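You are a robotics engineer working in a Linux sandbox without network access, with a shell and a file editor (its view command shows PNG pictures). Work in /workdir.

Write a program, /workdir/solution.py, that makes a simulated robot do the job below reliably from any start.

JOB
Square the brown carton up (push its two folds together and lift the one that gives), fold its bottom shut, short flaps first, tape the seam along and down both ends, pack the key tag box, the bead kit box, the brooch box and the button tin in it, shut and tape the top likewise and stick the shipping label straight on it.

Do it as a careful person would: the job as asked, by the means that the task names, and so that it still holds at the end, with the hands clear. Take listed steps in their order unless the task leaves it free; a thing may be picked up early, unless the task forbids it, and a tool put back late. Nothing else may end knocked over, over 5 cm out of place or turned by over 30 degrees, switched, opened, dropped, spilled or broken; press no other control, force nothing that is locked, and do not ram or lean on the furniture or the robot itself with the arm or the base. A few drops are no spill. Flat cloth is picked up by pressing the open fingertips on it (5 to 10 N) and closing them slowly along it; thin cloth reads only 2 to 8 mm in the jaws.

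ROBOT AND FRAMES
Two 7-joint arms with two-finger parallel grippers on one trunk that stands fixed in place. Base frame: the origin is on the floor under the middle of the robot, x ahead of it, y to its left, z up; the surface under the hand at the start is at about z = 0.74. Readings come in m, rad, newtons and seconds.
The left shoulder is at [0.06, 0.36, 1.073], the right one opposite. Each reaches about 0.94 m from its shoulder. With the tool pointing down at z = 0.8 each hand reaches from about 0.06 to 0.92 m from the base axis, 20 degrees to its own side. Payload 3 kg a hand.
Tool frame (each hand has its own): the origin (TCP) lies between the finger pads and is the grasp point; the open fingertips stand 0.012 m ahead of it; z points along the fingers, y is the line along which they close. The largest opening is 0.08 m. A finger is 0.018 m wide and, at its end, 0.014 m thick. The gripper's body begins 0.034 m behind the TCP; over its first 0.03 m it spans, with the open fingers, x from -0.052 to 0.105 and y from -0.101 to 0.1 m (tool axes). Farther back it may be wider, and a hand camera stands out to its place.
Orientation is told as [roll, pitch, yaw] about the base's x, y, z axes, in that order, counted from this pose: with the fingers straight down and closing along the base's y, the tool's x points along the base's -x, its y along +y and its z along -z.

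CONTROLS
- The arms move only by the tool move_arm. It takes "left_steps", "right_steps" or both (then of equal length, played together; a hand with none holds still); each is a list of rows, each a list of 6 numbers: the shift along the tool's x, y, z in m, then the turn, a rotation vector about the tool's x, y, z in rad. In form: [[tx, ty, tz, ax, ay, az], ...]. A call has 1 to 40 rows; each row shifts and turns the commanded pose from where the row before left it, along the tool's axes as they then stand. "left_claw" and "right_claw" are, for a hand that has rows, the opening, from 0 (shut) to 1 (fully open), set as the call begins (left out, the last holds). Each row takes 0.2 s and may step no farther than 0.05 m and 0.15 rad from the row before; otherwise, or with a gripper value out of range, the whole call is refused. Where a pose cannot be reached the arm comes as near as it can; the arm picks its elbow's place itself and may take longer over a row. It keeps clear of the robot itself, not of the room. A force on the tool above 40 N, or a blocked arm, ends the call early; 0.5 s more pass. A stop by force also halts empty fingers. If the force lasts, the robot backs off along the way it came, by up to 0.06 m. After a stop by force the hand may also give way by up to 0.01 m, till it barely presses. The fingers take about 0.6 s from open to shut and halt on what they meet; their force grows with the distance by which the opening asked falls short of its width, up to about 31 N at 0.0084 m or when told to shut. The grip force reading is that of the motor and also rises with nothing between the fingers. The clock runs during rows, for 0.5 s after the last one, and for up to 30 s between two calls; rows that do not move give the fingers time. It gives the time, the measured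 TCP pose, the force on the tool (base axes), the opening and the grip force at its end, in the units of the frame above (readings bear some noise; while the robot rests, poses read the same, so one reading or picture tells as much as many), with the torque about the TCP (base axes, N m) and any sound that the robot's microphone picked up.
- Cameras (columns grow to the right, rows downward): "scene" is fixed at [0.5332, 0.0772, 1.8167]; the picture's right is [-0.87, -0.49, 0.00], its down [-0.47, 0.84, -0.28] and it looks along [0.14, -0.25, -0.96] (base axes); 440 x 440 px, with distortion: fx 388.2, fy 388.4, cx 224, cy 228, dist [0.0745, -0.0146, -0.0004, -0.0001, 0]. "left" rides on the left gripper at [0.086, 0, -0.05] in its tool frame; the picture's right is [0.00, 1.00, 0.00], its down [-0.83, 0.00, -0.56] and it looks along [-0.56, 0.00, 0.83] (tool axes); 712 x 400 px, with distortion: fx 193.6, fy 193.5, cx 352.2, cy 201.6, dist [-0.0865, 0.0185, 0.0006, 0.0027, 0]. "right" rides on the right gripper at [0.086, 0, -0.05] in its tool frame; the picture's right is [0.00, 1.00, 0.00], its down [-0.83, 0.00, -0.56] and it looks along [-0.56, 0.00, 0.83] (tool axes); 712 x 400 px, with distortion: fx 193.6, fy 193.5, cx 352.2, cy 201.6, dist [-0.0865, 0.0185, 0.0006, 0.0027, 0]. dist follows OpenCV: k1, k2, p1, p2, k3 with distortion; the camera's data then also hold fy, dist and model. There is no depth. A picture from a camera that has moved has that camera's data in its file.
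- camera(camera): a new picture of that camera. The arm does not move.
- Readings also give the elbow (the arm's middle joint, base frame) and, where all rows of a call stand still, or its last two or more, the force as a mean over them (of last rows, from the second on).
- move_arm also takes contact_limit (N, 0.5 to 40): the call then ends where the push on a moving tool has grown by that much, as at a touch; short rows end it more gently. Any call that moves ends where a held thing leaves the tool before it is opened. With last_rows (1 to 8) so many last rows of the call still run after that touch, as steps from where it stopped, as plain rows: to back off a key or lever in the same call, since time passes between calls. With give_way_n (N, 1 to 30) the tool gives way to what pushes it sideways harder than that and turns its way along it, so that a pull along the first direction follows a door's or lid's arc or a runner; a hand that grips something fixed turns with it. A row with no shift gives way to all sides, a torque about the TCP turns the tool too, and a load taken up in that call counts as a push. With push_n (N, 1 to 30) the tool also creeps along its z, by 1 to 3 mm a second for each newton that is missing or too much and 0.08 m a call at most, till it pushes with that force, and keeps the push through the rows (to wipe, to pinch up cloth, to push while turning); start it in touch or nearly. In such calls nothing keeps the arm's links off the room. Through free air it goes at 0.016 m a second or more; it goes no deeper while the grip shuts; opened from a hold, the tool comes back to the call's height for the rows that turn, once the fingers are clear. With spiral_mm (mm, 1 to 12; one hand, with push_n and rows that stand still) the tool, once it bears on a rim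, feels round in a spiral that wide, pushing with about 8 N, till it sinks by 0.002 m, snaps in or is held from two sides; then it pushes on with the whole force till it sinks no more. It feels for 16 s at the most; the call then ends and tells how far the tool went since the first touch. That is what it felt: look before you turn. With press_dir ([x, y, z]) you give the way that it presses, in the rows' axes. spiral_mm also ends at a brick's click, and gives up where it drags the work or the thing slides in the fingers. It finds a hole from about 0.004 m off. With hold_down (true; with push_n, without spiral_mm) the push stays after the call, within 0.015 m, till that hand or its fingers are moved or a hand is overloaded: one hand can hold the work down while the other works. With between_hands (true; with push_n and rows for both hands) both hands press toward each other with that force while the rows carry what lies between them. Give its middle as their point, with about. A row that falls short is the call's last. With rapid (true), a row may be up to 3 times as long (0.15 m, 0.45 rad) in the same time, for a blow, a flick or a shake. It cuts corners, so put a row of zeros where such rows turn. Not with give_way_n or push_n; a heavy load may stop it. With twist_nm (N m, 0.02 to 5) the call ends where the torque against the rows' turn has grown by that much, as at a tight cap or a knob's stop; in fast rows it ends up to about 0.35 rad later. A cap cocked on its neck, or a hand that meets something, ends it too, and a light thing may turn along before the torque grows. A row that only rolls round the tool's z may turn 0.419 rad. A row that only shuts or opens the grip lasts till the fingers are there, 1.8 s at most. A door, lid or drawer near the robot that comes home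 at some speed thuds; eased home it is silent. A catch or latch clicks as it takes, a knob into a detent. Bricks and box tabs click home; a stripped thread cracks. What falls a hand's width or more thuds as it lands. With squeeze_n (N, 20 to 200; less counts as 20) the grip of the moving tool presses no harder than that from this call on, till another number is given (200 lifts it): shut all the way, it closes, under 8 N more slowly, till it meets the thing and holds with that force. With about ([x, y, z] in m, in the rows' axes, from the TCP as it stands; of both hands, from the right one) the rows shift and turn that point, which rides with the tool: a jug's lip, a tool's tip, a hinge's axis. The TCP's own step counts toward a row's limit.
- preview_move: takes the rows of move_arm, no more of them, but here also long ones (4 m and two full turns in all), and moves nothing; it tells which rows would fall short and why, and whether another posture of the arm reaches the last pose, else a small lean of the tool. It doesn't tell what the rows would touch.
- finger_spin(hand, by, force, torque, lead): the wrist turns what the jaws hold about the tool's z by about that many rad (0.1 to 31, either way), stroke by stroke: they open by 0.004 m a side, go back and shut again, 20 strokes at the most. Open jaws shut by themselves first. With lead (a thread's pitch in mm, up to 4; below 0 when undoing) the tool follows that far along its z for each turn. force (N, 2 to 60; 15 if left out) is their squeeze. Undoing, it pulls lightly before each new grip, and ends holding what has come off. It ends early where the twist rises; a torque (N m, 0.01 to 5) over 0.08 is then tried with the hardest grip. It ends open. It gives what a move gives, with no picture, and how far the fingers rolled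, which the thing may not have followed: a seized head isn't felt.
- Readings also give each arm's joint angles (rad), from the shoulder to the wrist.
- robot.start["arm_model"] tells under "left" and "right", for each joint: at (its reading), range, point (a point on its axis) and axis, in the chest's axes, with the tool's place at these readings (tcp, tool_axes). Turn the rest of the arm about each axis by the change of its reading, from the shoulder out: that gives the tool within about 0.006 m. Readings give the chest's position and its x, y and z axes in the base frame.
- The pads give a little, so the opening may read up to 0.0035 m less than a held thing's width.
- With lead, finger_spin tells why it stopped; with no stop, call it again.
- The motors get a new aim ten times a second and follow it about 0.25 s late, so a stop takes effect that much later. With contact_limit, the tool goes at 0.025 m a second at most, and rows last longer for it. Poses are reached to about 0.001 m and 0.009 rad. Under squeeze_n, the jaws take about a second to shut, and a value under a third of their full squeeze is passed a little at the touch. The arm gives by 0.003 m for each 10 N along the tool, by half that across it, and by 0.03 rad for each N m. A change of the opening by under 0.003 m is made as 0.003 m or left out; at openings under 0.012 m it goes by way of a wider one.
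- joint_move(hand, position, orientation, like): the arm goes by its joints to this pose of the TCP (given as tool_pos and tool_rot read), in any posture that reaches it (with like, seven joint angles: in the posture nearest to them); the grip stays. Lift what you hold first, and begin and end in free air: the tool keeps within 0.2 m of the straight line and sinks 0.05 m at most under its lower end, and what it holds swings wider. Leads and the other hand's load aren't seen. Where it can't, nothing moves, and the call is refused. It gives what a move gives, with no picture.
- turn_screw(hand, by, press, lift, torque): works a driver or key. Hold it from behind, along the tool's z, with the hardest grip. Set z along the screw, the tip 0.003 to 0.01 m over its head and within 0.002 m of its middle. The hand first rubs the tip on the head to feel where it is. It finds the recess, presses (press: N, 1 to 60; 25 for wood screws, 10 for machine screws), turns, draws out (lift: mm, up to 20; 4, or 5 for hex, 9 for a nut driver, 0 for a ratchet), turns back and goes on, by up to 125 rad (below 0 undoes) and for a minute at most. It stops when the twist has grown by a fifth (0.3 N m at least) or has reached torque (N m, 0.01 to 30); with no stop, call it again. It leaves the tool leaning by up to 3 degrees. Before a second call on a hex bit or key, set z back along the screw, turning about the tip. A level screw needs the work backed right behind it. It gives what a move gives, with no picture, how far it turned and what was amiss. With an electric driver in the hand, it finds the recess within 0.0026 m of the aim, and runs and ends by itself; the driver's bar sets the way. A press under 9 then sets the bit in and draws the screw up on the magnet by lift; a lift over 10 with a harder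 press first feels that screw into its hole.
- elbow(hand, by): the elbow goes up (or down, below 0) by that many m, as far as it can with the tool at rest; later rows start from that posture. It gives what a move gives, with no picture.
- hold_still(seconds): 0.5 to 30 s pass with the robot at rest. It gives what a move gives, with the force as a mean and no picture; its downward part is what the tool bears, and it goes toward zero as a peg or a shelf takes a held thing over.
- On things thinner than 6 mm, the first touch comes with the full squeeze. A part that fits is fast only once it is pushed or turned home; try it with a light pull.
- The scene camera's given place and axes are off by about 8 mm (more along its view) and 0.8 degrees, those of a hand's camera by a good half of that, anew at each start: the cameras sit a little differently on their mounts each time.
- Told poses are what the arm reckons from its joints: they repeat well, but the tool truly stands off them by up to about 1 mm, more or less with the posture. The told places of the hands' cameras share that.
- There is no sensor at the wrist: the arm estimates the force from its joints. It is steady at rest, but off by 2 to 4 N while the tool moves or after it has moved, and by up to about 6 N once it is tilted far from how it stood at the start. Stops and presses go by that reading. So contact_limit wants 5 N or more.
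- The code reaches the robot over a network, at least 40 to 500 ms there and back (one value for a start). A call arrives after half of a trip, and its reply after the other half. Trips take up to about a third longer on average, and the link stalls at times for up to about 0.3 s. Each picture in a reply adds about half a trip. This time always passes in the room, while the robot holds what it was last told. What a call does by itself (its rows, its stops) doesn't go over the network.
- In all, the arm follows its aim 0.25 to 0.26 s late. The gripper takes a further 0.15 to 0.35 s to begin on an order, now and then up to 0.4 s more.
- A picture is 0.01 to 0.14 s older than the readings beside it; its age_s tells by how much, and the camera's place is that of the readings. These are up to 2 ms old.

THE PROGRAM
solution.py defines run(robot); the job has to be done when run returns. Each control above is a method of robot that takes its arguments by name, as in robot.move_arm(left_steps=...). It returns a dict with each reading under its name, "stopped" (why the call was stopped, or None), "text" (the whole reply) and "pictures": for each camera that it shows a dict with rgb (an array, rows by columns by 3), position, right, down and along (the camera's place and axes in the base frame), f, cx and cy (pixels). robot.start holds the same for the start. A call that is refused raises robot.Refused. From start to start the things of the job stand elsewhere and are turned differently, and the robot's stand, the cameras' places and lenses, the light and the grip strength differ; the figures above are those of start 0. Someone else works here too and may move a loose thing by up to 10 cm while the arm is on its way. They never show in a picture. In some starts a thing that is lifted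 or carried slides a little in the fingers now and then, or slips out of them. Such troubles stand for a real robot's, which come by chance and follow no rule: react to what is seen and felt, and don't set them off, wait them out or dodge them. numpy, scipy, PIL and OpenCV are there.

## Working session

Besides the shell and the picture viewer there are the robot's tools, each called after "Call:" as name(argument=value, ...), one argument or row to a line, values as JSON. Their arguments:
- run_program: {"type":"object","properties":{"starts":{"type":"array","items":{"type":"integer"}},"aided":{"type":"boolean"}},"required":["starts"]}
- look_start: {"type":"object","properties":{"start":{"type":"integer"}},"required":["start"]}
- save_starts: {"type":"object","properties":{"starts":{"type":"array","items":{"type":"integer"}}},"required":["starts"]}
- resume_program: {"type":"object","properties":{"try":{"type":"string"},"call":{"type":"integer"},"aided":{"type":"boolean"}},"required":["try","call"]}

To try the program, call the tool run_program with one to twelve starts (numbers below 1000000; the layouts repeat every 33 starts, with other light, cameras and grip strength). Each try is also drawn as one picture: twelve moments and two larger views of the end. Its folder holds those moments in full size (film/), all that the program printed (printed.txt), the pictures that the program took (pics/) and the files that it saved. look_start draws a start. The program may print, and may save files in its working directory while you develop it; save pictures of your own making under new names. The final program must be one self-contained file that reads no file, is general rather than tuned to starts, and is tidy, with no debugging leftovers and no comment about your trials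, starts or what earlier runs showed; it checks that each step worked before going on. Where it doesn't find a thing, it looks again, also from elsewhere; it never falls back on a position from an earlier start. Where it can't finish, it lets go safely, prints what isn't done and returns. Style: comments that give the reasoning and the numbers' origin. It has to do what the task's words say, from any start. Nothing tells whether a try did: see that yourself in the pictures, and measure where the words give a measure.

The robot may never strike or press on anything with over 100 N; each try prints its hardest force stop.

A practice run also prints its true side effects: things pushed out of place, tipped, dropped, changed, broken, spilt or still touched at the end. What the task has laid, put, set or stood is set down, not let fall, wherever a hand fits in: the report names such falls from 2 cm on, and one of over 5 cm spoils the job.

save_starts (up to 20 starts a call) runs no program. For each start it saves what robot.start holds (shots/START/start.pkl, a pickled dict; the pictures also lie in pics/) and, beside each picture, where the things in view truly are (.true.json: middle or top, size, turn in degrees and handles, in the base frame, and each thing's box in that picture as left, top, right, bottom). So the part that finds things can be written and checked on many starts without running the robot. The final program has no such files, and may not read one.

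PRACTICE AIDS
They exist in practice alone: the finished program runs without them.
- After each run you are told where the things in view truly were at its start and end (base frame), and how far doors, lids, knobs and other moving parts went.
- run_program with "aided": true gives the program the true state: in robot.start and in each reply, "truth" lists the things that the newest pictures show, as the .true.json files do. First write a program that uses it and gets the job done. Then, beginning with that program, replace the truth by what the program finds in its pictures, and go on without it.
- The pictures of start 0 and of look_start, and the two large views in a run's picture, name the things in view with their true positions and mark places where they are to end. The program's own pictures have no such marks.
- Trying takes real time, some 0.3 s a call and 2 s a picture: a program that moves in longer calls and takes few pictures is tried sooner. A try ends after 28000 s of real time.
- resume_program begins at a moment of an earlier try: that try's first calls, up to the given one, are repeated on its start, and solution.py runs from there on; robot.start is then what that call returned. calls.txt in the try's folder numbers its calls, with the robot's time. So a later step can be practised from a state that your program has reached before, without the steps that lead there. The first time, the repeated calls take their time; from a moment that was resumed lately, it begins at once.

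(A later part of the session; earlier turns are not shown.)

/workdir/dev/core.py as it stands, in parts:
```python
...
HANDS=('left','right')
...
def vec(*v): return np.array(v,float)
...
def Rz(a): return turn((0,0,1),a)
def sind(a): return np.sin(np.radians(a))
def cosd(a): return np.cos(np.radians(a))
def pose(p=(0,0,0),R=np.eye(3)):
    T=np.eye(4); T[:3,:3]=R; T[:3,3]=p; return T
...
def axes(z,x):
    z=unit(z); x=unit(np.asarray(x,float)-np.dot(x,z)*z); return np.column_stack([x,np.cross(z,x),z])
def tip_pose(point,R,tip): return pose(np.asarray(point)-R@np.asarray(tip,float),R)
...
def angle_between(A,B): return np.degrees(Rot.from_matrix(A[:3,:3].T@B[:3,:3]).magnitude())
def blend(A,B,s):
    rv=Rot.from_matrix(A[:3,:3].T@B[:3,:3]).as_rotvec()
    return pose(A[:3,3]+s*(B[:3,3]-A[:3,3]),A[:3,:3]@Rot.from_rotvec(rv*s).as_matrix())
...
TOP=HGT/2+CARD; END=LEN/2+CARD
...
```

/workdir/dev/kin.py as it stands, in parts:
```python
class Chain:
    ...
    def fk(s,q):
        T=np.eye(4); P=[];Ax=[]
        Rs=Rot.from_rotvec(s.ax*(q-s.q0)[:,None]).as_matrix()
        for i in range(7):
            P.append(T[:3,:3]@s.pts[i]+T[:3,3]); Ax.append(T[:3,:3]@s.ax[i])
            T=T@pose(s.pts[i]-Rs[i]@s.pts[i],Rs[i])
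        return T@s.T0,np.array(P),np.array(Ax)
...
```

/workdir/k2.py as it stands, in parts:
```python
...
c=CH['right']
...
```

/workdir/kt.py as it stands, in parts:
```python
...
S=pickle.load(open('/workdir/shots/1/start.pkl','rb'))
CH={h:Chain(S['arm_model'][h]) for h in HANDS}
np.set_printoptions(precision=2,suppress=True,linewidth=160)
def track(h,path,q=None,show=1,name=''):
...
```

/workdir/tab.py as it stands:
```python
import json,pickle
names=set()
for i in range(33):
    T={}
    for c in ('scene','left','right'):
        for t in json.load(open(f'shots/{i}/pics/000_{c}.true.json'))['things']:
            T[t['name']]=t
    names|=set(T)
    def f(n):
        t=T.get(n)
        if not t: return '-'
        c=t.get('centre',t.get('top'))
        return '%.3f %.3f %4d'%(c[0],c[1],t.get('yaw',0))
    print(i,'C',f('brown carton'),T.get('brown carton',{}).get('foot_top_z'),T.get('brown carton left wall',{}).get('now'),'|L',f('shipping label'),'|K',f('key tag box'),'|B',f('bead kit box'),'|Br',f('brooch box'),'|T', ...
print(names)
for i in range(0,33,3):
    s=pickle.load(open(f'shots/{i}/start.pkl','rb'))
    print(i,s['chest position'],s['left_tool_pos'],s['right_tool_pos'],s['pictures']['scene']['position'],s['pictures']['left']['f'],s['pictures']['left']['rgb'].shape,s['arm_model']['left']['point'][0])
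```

View /workdir/start0/pics/000_scene.png

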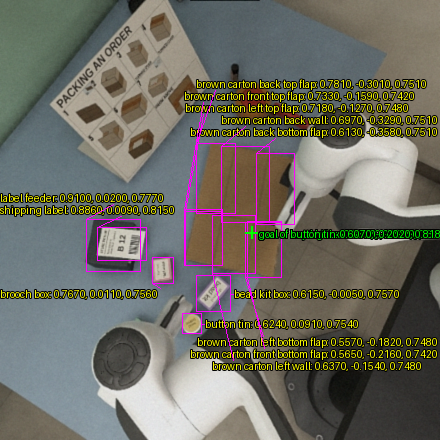

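```bash
cd /workdir; python3 tab.py; for i in 9 16 17 18 19 20 21 22; do echo "## e$i"; cat dev/e$i.py; done
```

```text
0 C 0.649 -0.188  -71 [0.74, 0.743] 2.0 |L 0.886 0.009  -65 |K 0.736 0.196   87 |B 0.615 -0.005   81 |Br 0.767 0.011  -52 |T 0.624 0.091   59
1 C 0.634 -0.112  -68 [0.74, 0.743] 2.0 |L 0.860 0.084  -86 |K 0.692 0.117   17 |B 0.558 0.233   63 |Br 0.580 0.118 -141 |T 0.818 0.276  -49
2 C 0.661 -0.155  -60 [0.74, 0.743] 2.0 |L 0.852 0.069 -110 |K 0.599 0.080  -76 |B 0.647 0.270   99 |Br 0.834 0.202   87 |T 0.717 0.073 -156
3 C 0.631 -0.115 -113 [0.74, 0.743] 2.0 |L 0.782 0.137 -100 |K 0.579 0.136  -80 |B 0.465 0.003  -80 |Br 0.550 0.260 -169 |T 0.681 0.151  155
4 C 0.578 -0.154  -99 [0.74, 0.743] 2.0 |L 0.746 0.017 -105 |K 0.502 0.026  -16 |B 0.460 0.125  -90 |Br 0.652 0.025   80 |T 0.568 0.123  123
5 C 0.660 -0.056  -68 [0.74, 0.743] 2.0 |L 0.882 0.167 -104 |K 0.610 0.170  -15 |B 0.768 0.143   32 |Br 0.655 0.369   38 |T 0.668 0.250    3
6 C 0.589 -0.212  -79 [0.74, 0.743] 2.0 |L 0.805 0.056  -75 |K 0.690 -0.015   26 |B 0.508 0.109  -82 |Br 0.595 0.210   49 |T 0.521 -0.004  141
7 C - None 2.0 |L 0.689 0.215 -117 |K 0.441 0.171   57 |B 0.469 0.315  -94 |Br 0.581 0.299    6 |T 0.543 0.189  -79
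8 C 0.568 -0.082  -78 [0.74, 0.743] 2.0 |L 0.762 0.050  -62 |K 0.420 0.081   98 |B 0.473 0.211  -25 |Br 0.612 0.276  -90 |T 0.563 0.095  -68
9 C 0.622 -0.173   17 [0.74, 0.743] 2.0 |L 0.781 0.131  -94 |K 0.607 0.346  -96 |B 0.540 0.166  138 |Br 0.694 0.132  110 |T 0.498 -0.017   19
10 C 0.594 -0.226  -67 [0.74, 0.743] 2.0 |L 0.814 0.008  -76 |K 0.576 -0.011  161 |B 0.530 0.211  -56 |Br 0.671 0.087  -18 |T 0.679 -0.012  -99
11 C 0.632 -0.051  -92 [0.74, 0.743] 2.0 |L 0.700 0.172 -106 |K 0.444 0.015  122 |B 0.550 0.157  -25 |Br 0.577 0.270  -11 |T 0.428 0.228  -70
12 C 0.653 -0.021  -71 [0.74, 0.743] 2.0 |L 0.849 0.174 -122 |K 0.553 0.148 -172 |B 0.560 0.263  106 |Br 0.636 0.378  -22 |T 0.652 0.150  110
13 C 0.625 -0.175  -90 [0.74, 0.743] 2.0 |L 0.760 0.040  -90 |K 0.713 0.140   -6 |B 0.518 -0.006   67 |Br 0.457 0.146   78 |T 0.597 0.182  148
14 C 0.646 -0.165 -107 [0.74, 0.743] 2.0 |L 0.775 0.070  -53 |K 0.534 0.022    6 |B 0.543 0.127  -76 |Br 0.668 0.098   91 |T 0.660 0.017   -1
15 C 0.623 -0.202  -93 [0.74, 0.743] 2.0 |L 0.835 0.037 -117 |K 0.573 0.063   80 |B 0.567 0.178   12 |Br 0.735 0.208  -22 |T 0.725 0.060   59
16 C 0.652 -0.139 -104 [0.74, 0.743] 2.0 |L 0.816 0.067  -58 |K 0.551 0.067  151 |B 0.658 0.201 -176 |Br 0.695 0.092  142 |T 0.543 0.277   33
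17 C 0.719 -0.185  -95 [0.74, 0.743] 2.0 |L 0.657 0.158  -63 |K 0.540 -0.035   29 |B 0.464 0.138   68 |Br 0.554 0.152   80 |T 0.684 0.034 -147
18 C - None 2.0 |L 0.760 0.140  -90 |K 0.496 0.105  123 |B 0.536 0.214   97 |Br 0.605 0.191   95 |T 0.641 0.284 -106
19 C 0.616 -0.253  -77 [0.74, 0.743] 2.0 |L 0.820 -0.062  -71 |K 0.531 -0.008  -65 |B 0.541 0.203 -135 |Br 0.617 0.103   -2 |T 0.640 -0.046  -79
20 C 0.625 -0.125  -90 [0.74, 0.743] 2.0 |L 0.760 0.090  -90 |K 0.530 0.239  -70 |B 0.520 0.145    5 |Br 0.638 0.029  -48 |T 0.477 0.045 -124
21 C 0.707 -0.031 -102 [0.74, 0.743] 2.0 |L 0.875 0.167  -75 |K 0.560 0.020 -102 |B 0.631 0.213 -175 |Br 0.744 0.255 -164 |T 0.744 0.151  -95
22 C 0.625 -0.259 -107 [0.74, 0.743] 2.0 |L 0.803 -0.114  -88 |K 0.592 -0.057  -94 |B 0.511 -0.003   90 |Br 0.635 0.088  129 |T 0.708 -0.091  103
23 C 0.610 -0.097 -107 [0.74, 0.743] 2.0 |L 0.687 0.120  -74 |K 0.517 0.303   15 |B 0.518 0.179  -78 |Br 0.663 0.306   27 |T 0.591 0.084 -167
24 C 0.699 -0.113 -114 [0.74, 0.743] 2.0 |L 0.858 0.010  -71 |K 0.556 0.239 -166 |B 0.554 0.092   32 |Br 0.767 0.210  -55 |T 0.699 0.064 -104
25 C 0.725 -0.225  -90 [0.74, 0.743] 2.0 |L 0.860 -0.010  -90 |K 0.656 -0.020  -90 |B 0.612 0.111  145 |Br 0.717 0.073  101 |T 0.737 -0.034  102
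26 C 0.638 -0.250 -100 [0.74, 0.743] 2.0 |L 0.845 -0.038  -98 |K 0.595 0.030  -42 |B 0.587 0.153  -98 |Br 0.695 0.173  -61 |T 0.730 -0.003  -63
27 C 0.554 -0.038  -96 [0.74, 0.743] 2.0 |L 0.734 0.165 -109 |K 0.443 0.172   -3 |B 0.438 0.326 -143 |Br 0.577 0.305   28 |T 0.574 0.139  -33
28 C 0.755 -0.244  -84 [0.74, 0.743] 2.0 |L 0.855 0.085 -119 |K 0.609 -0.012  138 |B 0.638 0.109  -98 |Br 0.730 0.141 -125 |T 0.732 -0.053 -153
29 C 0.569 -0.147  -78 [0.74, 0.743] 2.0 |L 0.767 0.078  -96 |K 0.553 0.052   79 |B 0.555 0.177   98 |Br 0.638 0.228   52 |T 0.639 0.074   69
30 C 0.741 -0.207  -92 [0.74, 0.743] 2.0 |L 0.802 0.032 -115 |K 0.555 0.058  -12 |B 0.488 0.217   62 |Br 0.672 0.095 -162 |T 0.511 -0.102  -38
31 C 0.633 -0.201  -91 [0.74, 0.743] 2.0 |L 0.772 0.032 -118 |K 0.527 0.025  155 |B 0.646 -0.035 -170 |Br 0.589 0.158   76 |T 0.512 0.135 -170
32 C 0.594 -0.150  -72 [0.74, 0.743] 2.0 |L 0.768 0.139  -75 |K 0.519 0.068   71 |B 0.493 0.175  166 |Br 0.615 0.236  108 |T 0.652 0.079 -118
{'bead kit box', 'label feeder', 'brown carton back wall', 'shipping label', 'key tag box', 'brown carton', 'brown carton left bottom flap', 'brown carton back top flap', 'red tape gun', 'brown carton inside', 'button tin', 'brooch box', 'brown carton back bottom flap', 'brown carton front top flap', 'brown carton right bottom flap', 'brown carton right wall', 'brown carton left top flap', 'brown carton front bottom flap', 'brown carton left wall'}
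0 [0.0, 0.0, 1.0731] [0.6273, 0.1596, 1.0513] [0.5371, -0.2519, 1.0351] [0.5332 0.0772 1.8167] 193.6 (400, 712, 3) [0.06, 0.36, 0.0]
3 [0.0001, -0.0, 1.0729] [0.6446, 0.2406, 0.9757] [0.6351, -0.2312, 1.0192] [ 0.5127 -0.0545  1.7681] 193.6 (400, 712, 3) [0.06, 0.36, 0.0]
6 [0.0002, 0.0001, 1.0731] [0.5082, 0.0942, 0.9814] [0.5917, -0.3067, 1.0475] [0.4068 0.0109 1.7475] 193.6 (400, 712, 3) [0.06, 0.36, 0.0]
9 [0.0, -0.0, 1.0729] [0.5176, 0.1763, 0.98] [0.5382, -0.2174, 1.0583] [ 0.5461 -0.0418  1.8161] 193.6 (400, 712, 3) [0.06, 0.36, 0.0]
12 [0.0002, -0.0002, 1.073] [0.4725, 0.3544, 1.0768] [0.5724, -0.1561, 1.0697] [ 0.6027 -0.151   1.8168] 193.6 (400, 712, 3) [0.06, 0.36, 0.0]
15 [-0.0, -0.0001, 1.0732] [0.6464, 0.1974, 1.0712] [0.6039, -0.2323, 1.0746] [ 0.793  -0.7411  1.5433] 193.6 (400, 712, 3) [0.06, 0.36, 0.0]
18 [-0.0, 0.0, 1.0731] [0.5329, 0.2616, 0.9967] [0.5272, -0.181, 1.0402] [ 0.4518 -0.1024  1.7702] 193.6 (400, 712, 3) [0.06, 0.36, 0.0]
21 [0.0002, 0.0002, 1.0728] [0.6171, 0.2831, 1.0514] [0.5459, -0.1714, 1.0585] [0.6525 0.0752 1.7702] 193.6 (400, 712, 3) [0.06, 0.36, 0.0]
24 [0.0002, -0.0001, 1.0729] [0.6384, 0.2111, 1.0804] [0.5131, -0.2335, 1.0216] [ 0.6252 -0.3496  1.7137] 193.6 (400, 712, 3) [0.06, 0.36, 0.0]
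27 [0.0001, 0.0, 1.0729] [0.5139, 0.3721, 1.004] [0.4803, -0.0689, 1.0377] [0.4746 0.3088 1.7171] 193.6 (400, 712, 3) [0.06, 0.36, 0.0]
30 [0.0, -0.0001, 1.073] [0.5953, 0.2387, 0.9814] [0.4557, -0.2399, 1.0796] [ 0.5288 -0.3436  1.7783] 193.6 (400, 712, 3) [0.06, 0.36, 0.0]
## e9
def run(robot):
    b=Arms(robot)
    t=b.truth['brown carton']
    C=pose((*t['centre'][:2],TABLE),Rz(t['yaw']))   # x: left fold -> right fold, y: to the top flaps
    ex=C[:3,0]; ey=C[:3,1]
    def Lp(x,z): return tip_pose(at(C,(x,0,z)),axes(-UP,-ex),(-0.009,0,0.012))
    def Rp(x,z,tilt):
        R=axes(-UP*cosd(tilt)-ex*sind(tilt),-ex)
        return tip_pose(at(C,(x,0,z+0.018*sind(max(tilt,0)))),R,(0.009,0,0.012))
    b.move(left=Lp(-0.122,0.08),right=Rp(0.275,0.08,0),claw={'left':0.04,'right':0.04})
    b.move(left=Lp(-0.122,0.001),right=Rp(0.275,0.001,0),step=0.01)
    b.move(left=Lp(-0.111+0.003,0.001),right=Rp(0.261-0.003,0.001,0),step=0.004)
    z=0.04
    xl=0.261-np.sqrt(0.372**2-z**2)
    b.move(left=Lp(xl+0.003,0.001+z),right=Rp(0.261-0.003,0.001,0),step=0.005)
    for pre in (0.006,0.008,0.010,0.012,0.014):
        b.move(left=Lp(xl+pre,0.001+z),right=Rp(0.261-pre,0.001,0),step=0.004); b.tell()
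    def shift(a): return 0.11*(1-cosd(a))
    def at_angle(a,pre=0.004):
        sh=shift(a)
        return Lp(0.111+pre-sh-0.222*cosd(a),0.22*sind(a)-0.002),Rp(0.261-pre-sh+CARD*sind(a),0.001,max(0,a-28))
    b.move(**pairs([at_angle(20,0.010),at_angle(30,0.005)]),step=0.01); b.tell()
    b.move(**pairs([at_angle(a) for a in (40,50,60)]),step=0.01); b.tell()
    TH=80
    b.move(**pairs([at_angle(70,0.003),at_angle(TH,0.002)]),step=0.01); b.tell(); b.tell('right')
    b.move(right=shifted(b.aim['right'],ex*0.01+UP*0.002),step=0.003); b.tell()
    b.move(right=shifted(b.aim['right'],ex*0.05+UP*0.08))
    xb=-ex*cosd(TH)+UP*sind(TH); yb=-ex*sind(TH)-UP*cosd(TH)
    B=pose(at(C,(0.111-shift(TH)+WID/2,0,CARD))+xb*LEN/2,np.column_stack([xb,yb,-ey]))
    log('B',B[:3,3])
    pre=flap_grip(B,-1,TH,0,back=0.07)
    b.move(right=[shifted(pre,ex*0.1+UP*0.03),pre],claw={'right':0.06}); log(b.joints('right')); b.tell('right')
    b.move(right=flap_grip(B,-1,TH),step=0.015)
    b.grip('right',0); b.tell()
    b.move(left=shifted(b.aim['left'],UP*0.03-ex*0.03),step=0.01); b.tell()
    b.move(left=pose((0.5,0.2,1.1),R0))
    B1=shifted(B,UP*0.10); Bu=pose((0.6,-0.17,0.95),np.eye(3))
    b.move(right=flap_grip(B1,-1,TH),step=0.015); b.tell()
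    b.move(right=[flap_grip(blend(B1,Bu,k/10),-1,TH) for k in range(1,11)],step=0.02,spin=5); b.tell()
    Bd=pose((0.6,-0.17,TABLE+FLAP+HGT/2),np.eye(3))
    b.move(right=flap_grip(Bd,-1,TH),step=0.01); b.tell()
    for n in b.fresh: log(b.truth[n]) if 'wall' in n else 0
## e16
def run(robot):
    b=Arms(robot)
    B=pose((0.62,-0.17,0.866),np.eye(3))
    def both(sp,back=0): return flap_grip(B,1,90,sp,back=back),flap_grip(B,-1,90,sp,back=back)
    b.move(**pairs([both(22)]),step=0.01)
    b.move(**pairs([both(22)]),claw={'left':0.04,'right':0.04},dwell=4)
    b.move(**pairs([both(22,0.08)]))
    b.move(left=pose((0.5,0.2,1.1),R0),right=shifted(b.aim['right'],vec(0,-0.05,0.05))); b.tell()
    B,th=true_box(b); log(B[:3,3],B[:3,0],th)
    for e in (1,-1):
        b.move(right=shifted(edge_push(B,e,0),UP*0.05),claw={'right':0}); fix_posture(b,'right'); log(b.joints('right'))
        b.move(right=edge_push(B,e,0),step=0.01); b.tell()
        for seg in (range(5,31,5),range(35,61,5)):
            b.move(right=[edge_push(B,e,a) for a in seg],step=0.01); b.tell()
        b.move(right=[short_push(B,e,a,r=np.interp(a,(65,90,135),(0.06,0.045,0.036)),lean=20,y=0.008) for a in range(65,91,5)],step=0.01); b.tell()
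        b.move(right=[short_push(B,e,a,r=np.interp(a,(65,90,135),(0.06,0.045,0.036)),lean=20,y=0.008) for a in range(95,136,5)],step=0.01); b.tell()
        b.move(right=shifted(b.aim['right'],UP*0.13),step=0.015); b.tell()
        B,th=true_box(b); log(B[:3,3],B[:3,0],th)
    def lp(a,s): return long_push(B,s,a,r=np.interp(a,(0,90),(0.055,0.04)),tilt=60)
    P=[lp(-15,s) for s in (1,-1)]
    b.move(left=shifted(P[0],vec(0,0.04,0.08)),right=shifted(P[1],vec(0,-0.04,0.08)),claw={'left':0.08,'right':0.08})
    log(b.joints('left'),b.joints('right'))
    b.move(left=shifted(P[0],vec(0,0.02,0.0)),right=shifted(P[1],vec(0,-0.02,0.0))); b.tell()
    for seg in (range(-15,1,5),range(5,21,5),range(25,46,5),range(50,81,5),(85,90),(95,)):
        b.move(**pairs([[lp(a,s) for s in (1,-1)] for a in seg]),step=0.012); b.tell()
    b.move(left=shifted(b.aim['left'],vec(0,0.05,0.1)),right=shifted(b.aim['right'],vec(0,-0.05,0.1)),step=0.015); b.tell()
    b.tell('right')
## e17
def run(robot):
    b=Arms(robot); b.tell()
    B,th=true_box(b); log(B[:3,3],B[:3,0],th)
    def sp(e,a): return short_push(B,e,a,r=0.036,lean=20,y=0.008)
    for e,holds in ((-1,(0,0,10,30)),(1,(30,))):
        for hold in holds:
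            b.move(right=shifted(sp(e,55),UP*0.05)); fix_posture(b,'right')
            b.move(right=[sp(e,a) for a in range(55,141,5)],step=0.01)
            if hold: b.wait(hold)
            b.tell('scene','held %d'%hold)
            b.move(right=[sp(e,a) for a in range(135,54,-10)],step=0.01)
            b.move(right=shifted(b.aim['right'],UP*0.1)); b.tell('scene','free')
    B,th=true_box(b); log(B[:3,3],B[:3,0],th)
    def lp(a,s): return long_push(B,s,a,r=0.045,tilt=60)
    P=[lp(-15,s) for s in (1,-1)]
    b.move(left=shifted(P[0],vec(0,0.04,0.08)),right=shifted(P[1],vec(0,-0.04,0.08)),claw={'left':0.08,'right':0.08})
    b.move(left=shifted(P[0],vec(0,0.02,0.0)),right=shifted(P[1],vec(0,-0.02,0.0))); b.tell()
    for seg in (range(-15,1,5),range(5,21,5),(25,30),range(35,46,5),range(50,81,5),(85,90),(95,)):
        b.move(**pairs([[lp(a,s) for s in (1,-1)] for a in seg]),step=0.012); b.tell()
    b.move(left=shifted(b.aim['left'],vec(0,0.05,0.1)),right=shifted(b.aim['right'],vec(0,-0.05,0.1)),step=0.015); b.tell()
    b.tell('right')
## e18
def run(robot):
    b=Arms(robot); b.tell()
    B,th=true_box(b); log(B[:3,3],B[:3,0],th)
    def lp(a,s): return long_push(B,s,a,r=0.045,tilt=np.interp(a,(40,65),(60,40)))
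    for seg in (range(45,81,5),(85,90),(95,),(100,)):
        b.move(**pairs([[lp(a,s) for s in (1,-1)] for a in seg]),step=0.012); b.tell()
    b.move(**pairs([[lp(a,s) for s in (1,-1)] for a in range(90,39,-10)]),step=0.012)
    b.move(left=shifted(b.aim['left'],vec(0,0.05,0.1)),right=shifted(b.aim['right'],vec(0,-0.05,0.1)),step=0.015); b.tell()
    b.tell('right')
## e19
def run(robot):
    b=Arms(robot)
    b.move(right=pose((0.55,-0.45,1.05),R0),left=pose((0.5,0.15,1.1),R0))
    b.move(left=pose((0.45,0.1,1.1),Rz(-100)@R0)); b.tell(); b.tell('right')
    B,th=true_box(b); log(B[:3,3],B[:3,0],th)
    t=b.truth['red tape gun']
    G=pose((*t['centre'][:2],TABLE+0.029),Rz(t['yaw'])); H=GUN_GRIP
    b.move(right=shifted(G@H,UP*0.08),claw={'right':0.05})
    b.move(right=G@H,step=0.015)
    b.grip('right',0.0)
    b.move(right=shifted(G@H,UP*0.2),step=0.02); b.tell(); log(b.truth['red tape gun'])
    b.move(left=[pose((0.45,0.0,1.1),Rz(-170)@R0),hold_both(B,-0.06,0.08)],claw={'left':0.08}); log(b.joints('left'))
    b.move(left=hold_both(B,-0.06,-0.001),step=0.008); b.tell('left')
    b.move(right=[gun_at(B,END+0.05,0.05,30,y=-0.15),gun_at(B,END+0.04,0.03,0)],step=0.03); log(b.joints('right'))
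    b.move(right=gun_at(B,END+RR+0.005,TOP-0.06,0),step=0.02); b.tell('left')
    b.move(right=gun_at(B,END+RR-0.003,TOP-0.06,0),step=0.003); b.tell('left')
    b.move(right=gun_at(B,END+RR-0.003,TOP-0.03,0),step=0.005); b.tell('left')
    b.move(right=gun_at(B,END+RR-0.003,TOP,0),step=0.005); b.tell('left')
    b.move(right=[gun_at(B,END+(RR-0.003)*cosd(a),TOP+(RR-0.003)*sind(a),a/9) for a in range(10,91,10)],step=0.005); b.tell('left')
    b.move(right=gun_at(B,END-0.04,TOP+RR-0.003,15),step=0.005); b.tell('left')
    b.move(right=gun_at(B,END-0.07,TOP+RR-0.003,15),step=0.005); b.tell('left'); b.tell('scene'); b.tell('right')
## e20
def run(robot):
    b=Arms(robot); b.strict=False
    b.tell(); 
    B=pose((0.6145,-0.152,0.866))
    b.move(right=gun_at(B,END-0.09,TOP+RR-0.003,20),step=0.005); b.tell('left')
    b.move(left=shifted(b.aim['left'],UP*0.03),step=0.005); b.tell('left')
    # watch from the left side
    b.move(left=[shifted(b.aim['left'],vec(-0.08,0.1,0.08)),pose((0.50,0.04,1.0),axes((0.3,-0.8,-0.5),(0,0,1)))]); b.tell('left'); log(b.joints('left'))
    for x,l in ((0.0,25),(-0.04,35),(-0.08,45),(-END,55)):
        b.move(right=gun_at(B,x,TOP+RR-0.003,l),step=0.005,spin=2); b.tell('left'); log(b.joints('right'))
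    b.move(right=[gun_at(B,-END-(RR-0.002)*sind(a),TOP+(RR-0.002)*cosd(a),55+a/9) for a in range(10,91,10)],step=0.005); b.tell('left')
    b.move(right=gun_at(B,-END-RR+0.002,TOP-0.03,65),step=0.005); b.tell('left'); log(b.joints('right'))
    b.move(right=gun_at(B,-END-RR+0.002,TOP-0.06,65),step=0.005); b.tell('left'); b.tell('scene')
## e21
def run(robot):
    b=Arms(robot); b.strict=False
    B=pose((0.6215,-0.1535,0.866))
    b.move(right=gun_at(B,-END-RR-0.005,TOP+0.003,50),step=0.01,spin=3)
    b.jump('left',pose((0.55,0.1,1.05),Rz(-90)@R0),like=(0,0.3,0,1.8,0,1.2,-1.5))
    b.move(left=pose((0.76,0.04,0.99),Rz(-140)@R0)); b.tell('left')
    b.move(left=pose((0.6,0.1,1.05),Rz(-90)@R0))
    b.move(left=hold_side(B,-0.02,0.04),claw={'left':0.06}); log(b.joints('left'))
    b.move(left=hold_side(B,-0.02,-0.005),step=0.008); b.tell('left')
    b.move(right=gun_at(B,-END-RR+0.004,TOP-0.005,50),step=0.005); b.tell('left')
    b.move(right=gun_at(B,-END-RR+0.004,TOP-0.03,50),step=0.005); b.tell('left'); log(b.joints('right'))
    b.move(right=gun_at(B,-END-RR+0.004,TOP-0.06,50),step=0.005); b.tell('left'); log(b.joints('right'))
    for l in (42,34,26):
        b.move(right=gun_at(B,-END-RR+0.002,TOP-0.06,l),spin=1.5); b.tell('left')
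    b.move(right=gun_at(B,-END-RR-0.02,TOP-0.06,26),step=0.004); b.tell('left')
    b.move(right=gun_at(B,-END-RR-0.04,TOP-0.06,26),step=0.004); b.tell('left'); b.tell('scene')
## e22
def run(robot):
    b=Arms(robot); b.strict=False
    B=pose((0.6215,-0.1535,0.866))
    b.move(left=hold_side(B,-0.02,-0.011),step=0.003)
    for d in (0.004,0.006,0.008,0.010):
        b.move(right=gun_at(B,-END-RR+d,TOP-0.012,52),step=0.005)
    for z in (0.02,0.03,0.04,0.05,0.06):
        b.move(right=gun_at(B,-END-RR+0.010,TOP-z,52),step=0.005)
    b.tell('left')
    for l in (48,45,42,39,36,33):
        b.move(right=gun_at(B,-END-RR+0.008,TOP-0.06,l),spin=1.5)
    b.move(right=gun_at(B,-END-RR-0.02,TOP-0.05,40),step=0.004); b.tell('left')
    b.move(left=hold_side(B,-0.02,0.1))
    b.move(right=gun_at(B,-END-RR-0.02,TOP+0.05,20,y=-0.2))
    b.move(left=pose((0.42,-0.06,0.98),axes((0.4,-0.2,-0.8),(-1,0,0)))); b.tell('left'); b.tell('scene')
```

```bash
cd /workdir; cat > k3.py <<'E'
exec(open('/workdir/k2.py').read().split("if __name__")[0])
import pprint
m=S['arm_model']['right']
for k in m: print(k,np.round(np.array(m[k]),3).tolist())
M,P,Ax=c.fk(np.zeros(7)); print(P,Ax,M)
print(CH['left'].lo,CH['left'].hi)
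M,P,Ax=CH['left'].fk(np.zeros(7)); print(P,Ax,M)
E
sed -i 's/precision=2/precision=3/' kt.py; python3 k3.py
```

```text
at [0.144, -0.14, 0.094, 2.413, 0.017, 0.868, 0.227]
range [[-2.862, 2.862], [-1.728, 1.728], [-2.862, 2.862], [0.105, 3.037], [-2.862, 2.862], [-0.576, 3.124], [-3.648, 2.077]]
point [[0.06, -0.36, 0.0], [0.06, -0.36, 0.0], [0.016, -0.366, 0.313], [0.096, -0.347, 0.324], [0.433, -0.268, 0.139], [0.433, -0.268, 0.139], [0.519, -0.248, 0.032]]
axis [[0.0, 0.0, 1.0], [-0.144, 0.99, 0.0], [-0.138, -0.02, 0.99], [-0.235, 0.972, -0.013], [0.743, 0.171, -0.646], [-0.224, 0.975, 0.0], [0.0, 0.0, -1.0]]Traceback (most recent call last):
    return bound(*args, **kwds)
numpy._core._exceptions._UFuncOutputCastingError: Cannot cast ufunc 'multiply' output from dtype('float64') to dtype('bool') with casting rule 'same_kind'

During handling of the above exception, another exception occurred:

Traceback (most recent call last):
  File "/workdir/k3.py", line 4, in <module>
    for k in m: print(k,np.round(np.array(m[k]),3).tolist())
                        ~~~~~~~~^^^^^^^^^^^^^^^^^^
numpy._core._exceptions._UFuncOutputCastingError: Cannot cast ufunc 'multiply' output from dtype('float64') to dtype('bool') with casting rule 'same_kind'
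```

```bash
cd /workdir; cat > k3.py <<'E'
exec(open('/workdir/k2.py').read().split("if __name__")[0])
m=S['arm_model']['right']; print(m.keys())
for h in HANDS:
    M,P,Ax=CH[h].fk(np.zeros(7)); print(CH[h].lo,CH[h].hi); print(np.c_[P,Ax]); print(M)
E
python3 k3.py
```

```text
dict_keys(['at', 'range', 'point', 'axis', 'slides', 'tcp', 'tool_axes'])
[-2.862 -1.728 -2.862  0.105 -2.862 -0.576 -3.648] [2.862 1.728 2.862 3.037 2.862 3.124 2.077]
[[ 0.06   0.36   1.073  0.     0.    -1.   ]
 [ 0.06   0.36   1.073 -0.     1.     0.   ]
 [ 0.06   0.36   1.389  0.     0.    -1.   ]
 [ 0.142  0.36   1.389 -0.     1.     0.   ]
 [ 0.06   0.36   1.773  0.     0.    -1.   ]
 [ 0.06   0.36   1.773 -0.     1.     0.   ]
 [-0.028  0.36   1.88   0.     0.    -1.   ]]
[[ 1.    -0.    -0.    -0.028]
 [ 0.     1.    -0.     0.36 ]
 [ 0.     0.     1.     1.98 ]
 [ 0.     0.     0.     1.   ]]
[-2.862 -1.728 -2.862  0.105 -2.862 -0.576 -3.648] [2.862 1.728 2.862 3.037 2.862 3.124 2.077]
[[ 0.06  -0.36   1.073  0.     0.     1.   ]
 [ 0.06  -0.36   1.073  0.     1.     0.   ]
 [ 0.06  -0.36   1.389  0.     0.     1.   ]
 [ 0.143 -0.36   1.389  0.     1.     0.   ]
 [ 0.06  -0.36   1.773 -0.    -0.     1.   ]
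 [ 0.06  -0.36   1.773  0.     1.     0.   ]
 [-0.028 -0.36   1.88  -0.     0.     1.   ]]
[[ 1.    -0.    -0.    -0.028]
 [ 0.     1.     0.    -0.36 ]
 [ 0.    -0.     1.     1.98 ]
 [ 0.     0.     0.     1.   ]]
```

```bash
cd /workdir; cat > dev/aik.py <<'E'
QLO=vec(-2.862,-1.728,-2.862,0.105,-2.862,-0.576,-3.648); QHI=vec(2.862,1.728,2.862,3.037,2.862,3.124,2.077)
SHOULDER={'left':vec(0.06,0.36,1.073),'right':vec(0.06,-0.36,1.073)}
def _rot(i,j,a):
    R=np.zeros(a.shape+(3,3)); R[...,3-i-j,3-i-j]=1; R[...,i,i]=R[...,j,j]=np.cos(a); R[...,j,i]=np.sin(a); R[...,i,j]=-np.sin(a); return R
def postures(h,T,n=96):
    """all joint sets that reach T, sampled over the last joint; also elbow and wrist places"""
    q7=np.tile(np.linspace(QLO[6],QHI[6],n),2); branch=np.repeat([1.,-1.],n)
    R6=T[:3,:3]@_rot(0,1,q7); W=T[:3,3]-R6@vec(-0.088,0,0.207); d=SHOULDER[h]-W
    l1,l2=np.hypot(0.316,0.0825),np.hypot(0.384,0.0825)
    with np.errstate(invalid='ignore'):
        q4=np.pi-np.arccos((l1*l1+l2*l2-(d*d).sum(1))/(2*l1*l2))+np.arctan2(0.0825,0.316)+np.arctan2(0.0825,0.384)
        v4=_rot(2,0,-q4)@vec(-0.0825,0,-0.316)-vec(-0.0825,0,0.384)
        v6=np.einsum('nji,nj->ni',R6,d)
        q6=np.arctan2(-v6[:,0],v6[:,2])+branch*np.arccos(v4[:,2]/np.hypot(v6[:,0],v6[:,2]))
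    q6=(q6+1.8)%(2*np.pi)-1.8
    u=np.einsum('nij,nj->ni',_rot(2,0,q6),v6)
    q5=(np.arctan2(v4[:,1],v4[:,0])-np.arctan2(u[:,1],u[:,0])+np.pi)%(2*np.pi)-np.pi
    R3=R6@_rot(2,0,-q6)@_rot(0,1,-q5)@_rot(2,0,-q4)
    E=SHOULDER[h]+R3@vec(0.0825,0,0.316); out=[]
    for s in (1,-1):
        q=np.c_[np.arctan2(s*R3[:,1,2],s*R3[:,0,2]),s*np.arccos(np.clip(R3[:,2,2],-1,1)),np.arctan2(s*R3[:,2,1],-s*R3[:,2,0]),q4,q5,q6,q7]
        if h=='left': q[:,[0,2,4]]*=-1
        out.append(np.c_[q,E,W])
    o=np.vstack(out); return o[np.isfinite(o).all(1)]
E
cat > k4.py <<'E'
exec(open('/workdir/kt.py').read()); exec(open('/workdir/dev/aik.py').read())
def room(h,o):
    q=o[:,:7]; m=np.minimum(q-QLO,QHI-q); m[:,3]=np.minimum(m[:,3],(q[:,3]-0.6)); m=m.min(1)
    sg=1 if h=='left' else -1
    E=o[:,7:10]; W=o[:,10:13]
    # elbow off the trunk (rough) and over the table
    m=np.minimum(m,(np.hypot(E[:,0],E[:,1])-0.30)*5); m=np.minimum(m,(E[:,2]-0.88)*5); m=np.minimum(m,(W[:,2]-0.82)*5)
    m=np.minimum(m,(np.hypot(W[:,0],W[:,1])-0.28)*5)
    return m
def densify(path,dp=0.03,da=8):
    out=[path[0]]
    for A,B in zip(path,path[1:]):
        n=max(1,int(np.ceil(max(np.linalg.norm(A[:3,3]-B[:3,3])/dp,angle_between(A,B)/da))))
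        out+=[blend(A,B,(i+1)/n) for i in range(n)]
    return out
def widest(h,path,jump=0.45,n=96):
    prev=None; hist=[]
    for T in densify(path):
        o=postures(h,T,n); m=room(h,o); k=m>-0.3; o,m=o[k],m[k]
        if not len(o): return -9,None
        if prev is None: v=m; back=None
        else:
            D=np.abs(o[:,None,:7]-prev[None,:,:7]).max(2); V=np.where(D<jump,pv[None]-1e-3*D,-9)
            back=V.argmax(1); v=np.minimum(m,V.max(1))
            if v.max()<-5: return -8,None
        hist.append((o,back)); prev,pv=o,v
    i=pv.argmax(); Q=[]
    for o,back in hist[::-1]:
        Q.append(o[i]); i=back[i] if back is not None else 0
    return pv.max(),np.array(Q[::-1])
def gun_pose(B,x,z,lean,G,y=0.0):
    a=vec(sind(lean),0,-cosd(lean)); s=vec(cosd(lean),0,sind(lean))
    return B@tip_pose(vec(x,y,z),np.column_stack([a,s,np.cross(a,s)]),ROLLER)@G
def tape_path(B,G,l0=-52,l1=70):
    return [gun_pose(B,*p,G) for p in ((END+RR,TOP-0.055,l0),(END+RR,TOP,l0),(END,TOP+RR,-25),(END,TOP+RR,5),(0,TOP+RR,10),(-END,TOP+RR,15),(-END-RR,TOP,45),(-END-RR,TOP,l1),(-END-RR,TOP-0.06,l1),(-END-RR-0.005,TOP-0.06,32))]
def grasp(t,cam,a=-0.05): return pose((a,-0.0165,0),axes((sind(t),0,-cosd(t)),(cam,0,0)))
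if __name__=='__main__':
    q=vec(0.3,0.5,-0.4,1.8,0.6,1.2,0.5)
    for h in HANDS:
        o=postures(h,CH[h].fk(q)[0],573); print(np.abs(o[:,:7]-q).max(1).min())
    import time
    for name,G in (('G1',grasp(23,-1)),('G2',grasp(28,1))):
      for z in (0.866,0.794):
        t=time.time(); res=[]
        for psi in range(-105,61,15):
            for x in (0.5,0.56,0.62,0.68):
                for y in (-0.35,-0.25,-0.15,-0.05,0.05):
                    v,Q=widest('right',tape_path(pose((x,y,z),Rz(psi)),G),n=64)
                    res.append((round(v,2),psi,x,y))
        res.sort(reverse=True); print(name,z,time.time()-t,[tuple(map(float,r)) for r in res[:14]])
E
python3 k4.py
```

```text
0.015160571871347284
0.7650454545454553
G1 0.866 3.1899452209472656 [(0.09, -90.0, 0.56, -0.35), (0.09, -90.0, 0.5, -0.25), (0.09, -90.0, 0.5, -0.35), (0.09, -105.0, 0.5, -0.35), (0.02, -75.0, 0.62, -0.25), (0.01, -75.0, 0.56, -0.25), (-0.0, -60.0, 0.62, -0.05), (-0.0, -75.0, 0.62, -0.15), (-0.0, -75.0, 0.56, -0.15), (-0.0, -90.0, 0.68, -0.35), (-0.0, -90.0, 0.62, -0.35), (-0.0, -90.0, 0.56, -0.25), (-0.0, -105.0, 0.56, -0.35), (-0.0, -105.0, 0.5, -0.25)]
G1 0.794 2.924015522003174 [(0.17, -90.0, 0.56, -0.35), (0.16, -90.0, 0.62, -0.35), (0.14, -105.0, 0.5, -0.35), (0.13, -90.0, 0.68, -0.35), (0.12, -90.0, 0.5, -0.25), (0.11, -90.0, 0.5, -0.35), (0.09, -75.0, 0.62, -0.15), (0.09, -75.0, 0.56, -0.15), (0.09, -90.0, 0.56, -0.25), (0.08, -90.0, 0.62, -0.25), (0.07, -105.0, 0.56, -0.35), (0.05, -75.0, 0.68, -0.15), (0.04, -60.0, 0.62, -0.05), (0.02, -75.0, 0.62, -0.25)]
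G2 0.866 3.3120574951171875 [(0.56, -75.0, 0.68, -0.25), (0.52, -90.0, 0.68, -0.35), (0.51, -75.0, 0.68, -0.35), (0.51, -90.0, 0.62, -0.35), (0.48, -75.0, 0.68, -0.15), (0.4, -60.0, 0.68, -0.05), (0.4, -90.0, 0.56, -0.35), (0.37, -90.0, 0.62, -0.25), (0.36, -75.0, 0.62, -0.15), (0.36, -75.0, 0.62, -0.35), (0.35, -60.0, 0.68, -0.25), (0.35, -105.0, 0.56, -0.35), (0.34, -90.0, 0.68, -0.25), (0.34, -90.0, 0.56, -0.25)]
G2 0.794 3.0363988876342773 [(0.45, -75.0, 0.68, -0.35), (0.36, -60.0, 0.68, -0.05), (0.33, -75.0, 0.68, -0.25), (0.32, -60.0, 0.68, -0.15), (0.3, -60.0, 0.68, -0.25), (0.29, -90.0, 0.56, -0.35), (0.27, -45.0, 0.68, 0.05), (0.27, -90.0, 0.62, -0.35), (0.26, -90.0, 0.68, -0.35), (0.26, -90.0, 0.62, -0.25), (0.25, -90.0, 0.68, -0.25), (0.25, -90.0, 0.56, -0.25), (0.23, -75.0, 0.68, -0.05), (0.21, -75.0, 0.68, -0.15)]
```

```bash
cd /workdir; cat > k5.py <<'E'
exec(open('/workdir/k4.py').read().split("if __name__")[0])
q=vec(0.3,0.5,-0.4,1.8,0.6,1.2,0.5)
for h in HANDS:
    T=CH[h].fk(q)[0]; o=postures(h,T,200); print(len(o),max(np.abs(CH[h].fk(x[:7])[0]-T).max() for x in o[::7]))
np.set_printoptions(precision=2)
for G,z,psi,x,y in ((grasp(28,1),0.866,-75,0.68,-0.25),(grasp(28,1),0.794,-75,0.66,-0.25),(grasp(23,-1),0.794,-90,0.6,-0.35)):
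    v,Q=widest('right',tape_path(pose((x,y,z),Rz(psi)),G),n=200); print(v); print(Q[::3])
E
python3 k5.py
```

```text
200 0.00029727172226774734
200 1.768300771295101
0.5948559361138399
[[-1.26  0.92  1.05  1.83  1.09  0.49  1.27  0.21 -0.6   1.23  0.57 -0.59  1.07]
 [-1.45  1.05  1.37  1.97  0.5   0.22  0.87  0.17 -0.63  1.22  0.55 -0.56  1.11]
 [-1.5   1.04  1.4   2.08 -0.77  0.06 -0.08  0.16 -0.63  1.22  0.53 -0.54  1.11]
 [-1.47  0.88  1.43  2.04 -1.76  0.14 -0.89  0.17 -0.6   1.27  0.54 -0.52  1.16]
 [-1.46  0.88  1.59  2.13 -2.03  0.37 -1.09  0.17 -0.59  1.27  0.52 -0.45  1.2 ]
 [-1.4   0.79  1.66  2.19 -2.09  0.49 -1.26  0.18 -0.56  1.3   0.51 -0.37  1.21]
 [-1.28  0.72  1.7   2.22 -2.09  0.64 -1.35  0.2  -0.53  1.32  0.49 -0.29  1.22]
 [-1.07  0.59  1.67  2.21 -2.06  0.8  -1.38  0.21 -0.47  1.34  0.47 -0.19  1.22]
 [-0.6   0.49  1.4   2.16 -2.05  1.11 -1.23  0.24 -0.38  1.35  0.43 -0.08  1.19]
 [-0.23  0.6   1.16  2.11 -2.15  1.41 -1.06  0.28 -0.33  1.31  0.41 -0.01  1.13]
 [-0.04  0.69  0.98  2.07 -2.21  1.51 -1.06  0.3  -0.3   1.29  0.4   0.01  1.07]
 [-0.24  0.59  1.08  2.14 -2.17  1.29 -1.26  0.28 -0.34  1.31  0.42 -0.04  1.1 ]
 [-0.64  0.42  1.28  2.2  -2.11  0.87 -1.52  0.23 -0.39  1.35  0.46 -0.13  1.17]]
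0.416384657499364
[[-1.28  1.06  1.04  1.85  1.09  0.45  1.42  0.21 -0.62  1.19  0.56 -0.6   1.01]
 [-1.51  1.31  1.33  2.06  0.04  0.12  0.67  0.16 -0.66  1.14  0.52 -0.56  1.02]
 [-1.5   1.19  1.29  2.08 -1.24  0.02 -0.37  0.16 -0.66  1.17  0.51 -0.56  1.03]
 [-1.53  1.3   1.5   2.14 -2.11  0.4  -0.89  0.16 -0.66  1.15  0.52 -0.52  1.09]
 [-1.47  1.23  1.58  2.26 -2.3   0.59 -1.06  0.17 -0.65  1.18  0.5  -0.44  1.12]
 [-1.37  1.13  1.62  2.33 -2.35  0.73 -1.23  0.2  -0.62  1.21  0.49 -0.37  1.14]
 [-1.22  1.04  1.64  2.36 -2.35  0.88 -1.35  0.23 -0.58  1.24  0.47 -0.29  1.15]
 [-0.99  0.88  1.6   2.34 -2.3   1.05 -1.4   0.26 -0.52  1.28  0.45 -0.19  1.15]
 [-0.56  0.79  1.4   2.26 -2.27  1.37 -1.26  0.3  -0.42  1.29  0.41 -0.08  1.12]
 [-0.24  0.86  1.19  2.17 -2.34  1.62 -1.09  0.33 -0.35  1.26  0.39 -0.01  1.06]
 [-0.05  0.99  1.01  2.08 -2.43  1.72 -1.09  0.35 -0.3   1.21  0.38  0.01  0.98]
 [-0.4   0.84  1.2   2.24 -2.37  1.42 -1.35  0.33 -0.39  1.26  0.41 -0.07  1.05]]
0.17108623538384785
[[-1.74  1.52  1.13  1.7  -2.69 -0.4   1.21  0.08 -0.69  1.05  0.42 -0.78  0.89]
 [-1.8   1.34  1.22  1.87 -2.66 -0.3   1.19  0.06 -0.68  1.12  0.42 -0.77  0.98]
 [-1.89  1.14  1.38  2.12 -2.64 -0.04  1.33  0.04 -0.66  1.19  0.42 -0.69  1.07]
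 [-1.94  0.96  1.57  2.34 -2.67  0.25  1.42  0.04 -0.63  1.25  0.41 -0.59  1.13]
 [-1.92  0.81  1.71  2.47 -2.62  0.45  1.39  0.06 -0.6   1.3   0.42 -0.5   1.16]
 [-1.82  0.7   1.81  2.53 -2.52  0.61  1.33  0.09 -0.56  1.33  0.42 -0.42  1.17]
 [-1.65  0.63  1.85  2.54 -2.38  0.78  1.33  0.13 -0.53  1.34  0.42 -0.33  1.17]
 [-1.26  0.75  1.73  2.51 -2.3   1.14  1.53  0.2  -0.53  1.31  0.41 -0.24  1.15]
 [-0.72  0.6   1.42  2.37 -2.18  1.4   1.7   0.26 -0.42  1.33  0.4  -0.13  1.12]
 [-0.18  0.57  0.98  2.24 -2.11  1.53  1.85  0.28 -0.33  1.31  0.4  -0.06  1.06]
 [ 0.04  0.74  0.78  2.15 -2.18  1.64  1.85  0.31 -0.29  1.27  0.4  -0.03  0.98]
 [-0.22  0.45  0.88  2.33 -2.14  1.28  1.5   0.26 -0.34  1.33  0.41 -0.11  1.06]]
```

```bash
cd /workdir; sed -i "s/R6=T\[:3,:3\]@_rot(0,1,q7);/R6=T[:3,:3]@_rot(0,1,q7 if h=='left' else -q7);/" dev/aik.py; python3 k4.py; python3 k5.py | head -2
```

```text
0.015160571871347284
0.01549359793018018
G1 0.866 3.3299694061279297 [(0.29, -75.0, 0.62, -0.15), (0.26, -75.0, 0.68, -0.15), (0.25, -60.0, 0.62, 0.05), (0.25, -90.0, 0.56, -0.25), (0.24, -90.0, 0.68, -0.25), (0.24, -90.0, 0.62, -0.35), (0.23, -90.0, 0.68, -0.35), (0.23, -90.0, 0.62, -0.25), (0.23, -90.0, 0.56, -0.35), (0.22, -75.0, 0.68, -0.05), (0.21, -60.0, 0.68, 0.05), (0.2, -105.0, 0.56, -0.35), (0.18, -75.0, 0.62, -0.25), (0.18, -105.0, 0.5, -0.35)]
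G1 0.794 2.9767684936523438 [(0.2, -60.0, 0.62, 0.05), (0.19, -75.0, 0.62, -0.15), (0.18, -75.0, 0.68, -0.15), (0.17, -90.0, 0.62, -0.35), (0.17, -90.0, 0.56, -0.35), (0.14, -105.0, 0.5, -0.35), (0.13, -90.0, 0.68, -0.35), (0.12, -90.0, 0.5, -0.25), (0.11, -90.0, 0.5, -0.35), (0.1, -90.0, 0.56, -0.25), (0.09, -75.0, 0.56, -0.15), (0.08, -60.0, 0.56, 0.05), (0.07, -90.0, 0.68, -0.25), (0.07, -90.0, 0.62, -0.25)]
G2 0.866 3.2500834465026855 [(0.55, -75.0, 0.68, -0.35), (0.53, -75.0, 0.68, -0.25), (0.53, -90.0, 0.68, -0.35), (0.52, -90.0, 0.62, -0.35), (0.48, -75.0, 0.68, -0.15), (0.4, -60.0, 0.68, -0.05), (0.39, -90.0, 0.62, -0.25), (0.39, -90.0, 0.56, -0.35), (0.36, -75.0, 0.62, -0.15), (0.36, -75.0, 0.62, -0.35), (0.36, -90.0, 0.68, -0.25), (0.36, -90.0, 0.56, -0.25), (0.35, -60.0, 0.68, -0.25), (0.35, -105.0, 0.56, -0.35)]
G2 0.794 3.052180767059326 [(0.42, -75.0, 0.68, -0.35), (0.39, -60.0, 0.68, -0.05), (0.37, -75.0, 0.62, -0.35), (0.33, -60.0, 0.68, -0.15), (0.31, -75.0, 0.68, -0.25), (0.3, -60.0, 0.68, -0.25), (0.3, -75.0, 0.62, -0.25), (0.3, -90.0, 0.56, -0.35), (0.27, -45.0, 0.68, 0.05), (0.27, -90.0, 0.62, -0.35), (0.27, -90.0, 0.56, -0.25), (0.26, -90.0, 0.68, -0.35), (0.26, -90.0, 0.62, -0.25), (0.24, -90.0, 0.68, -0.25)]
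200 0.00029727172226774734
200 0.0002767286932195412
```

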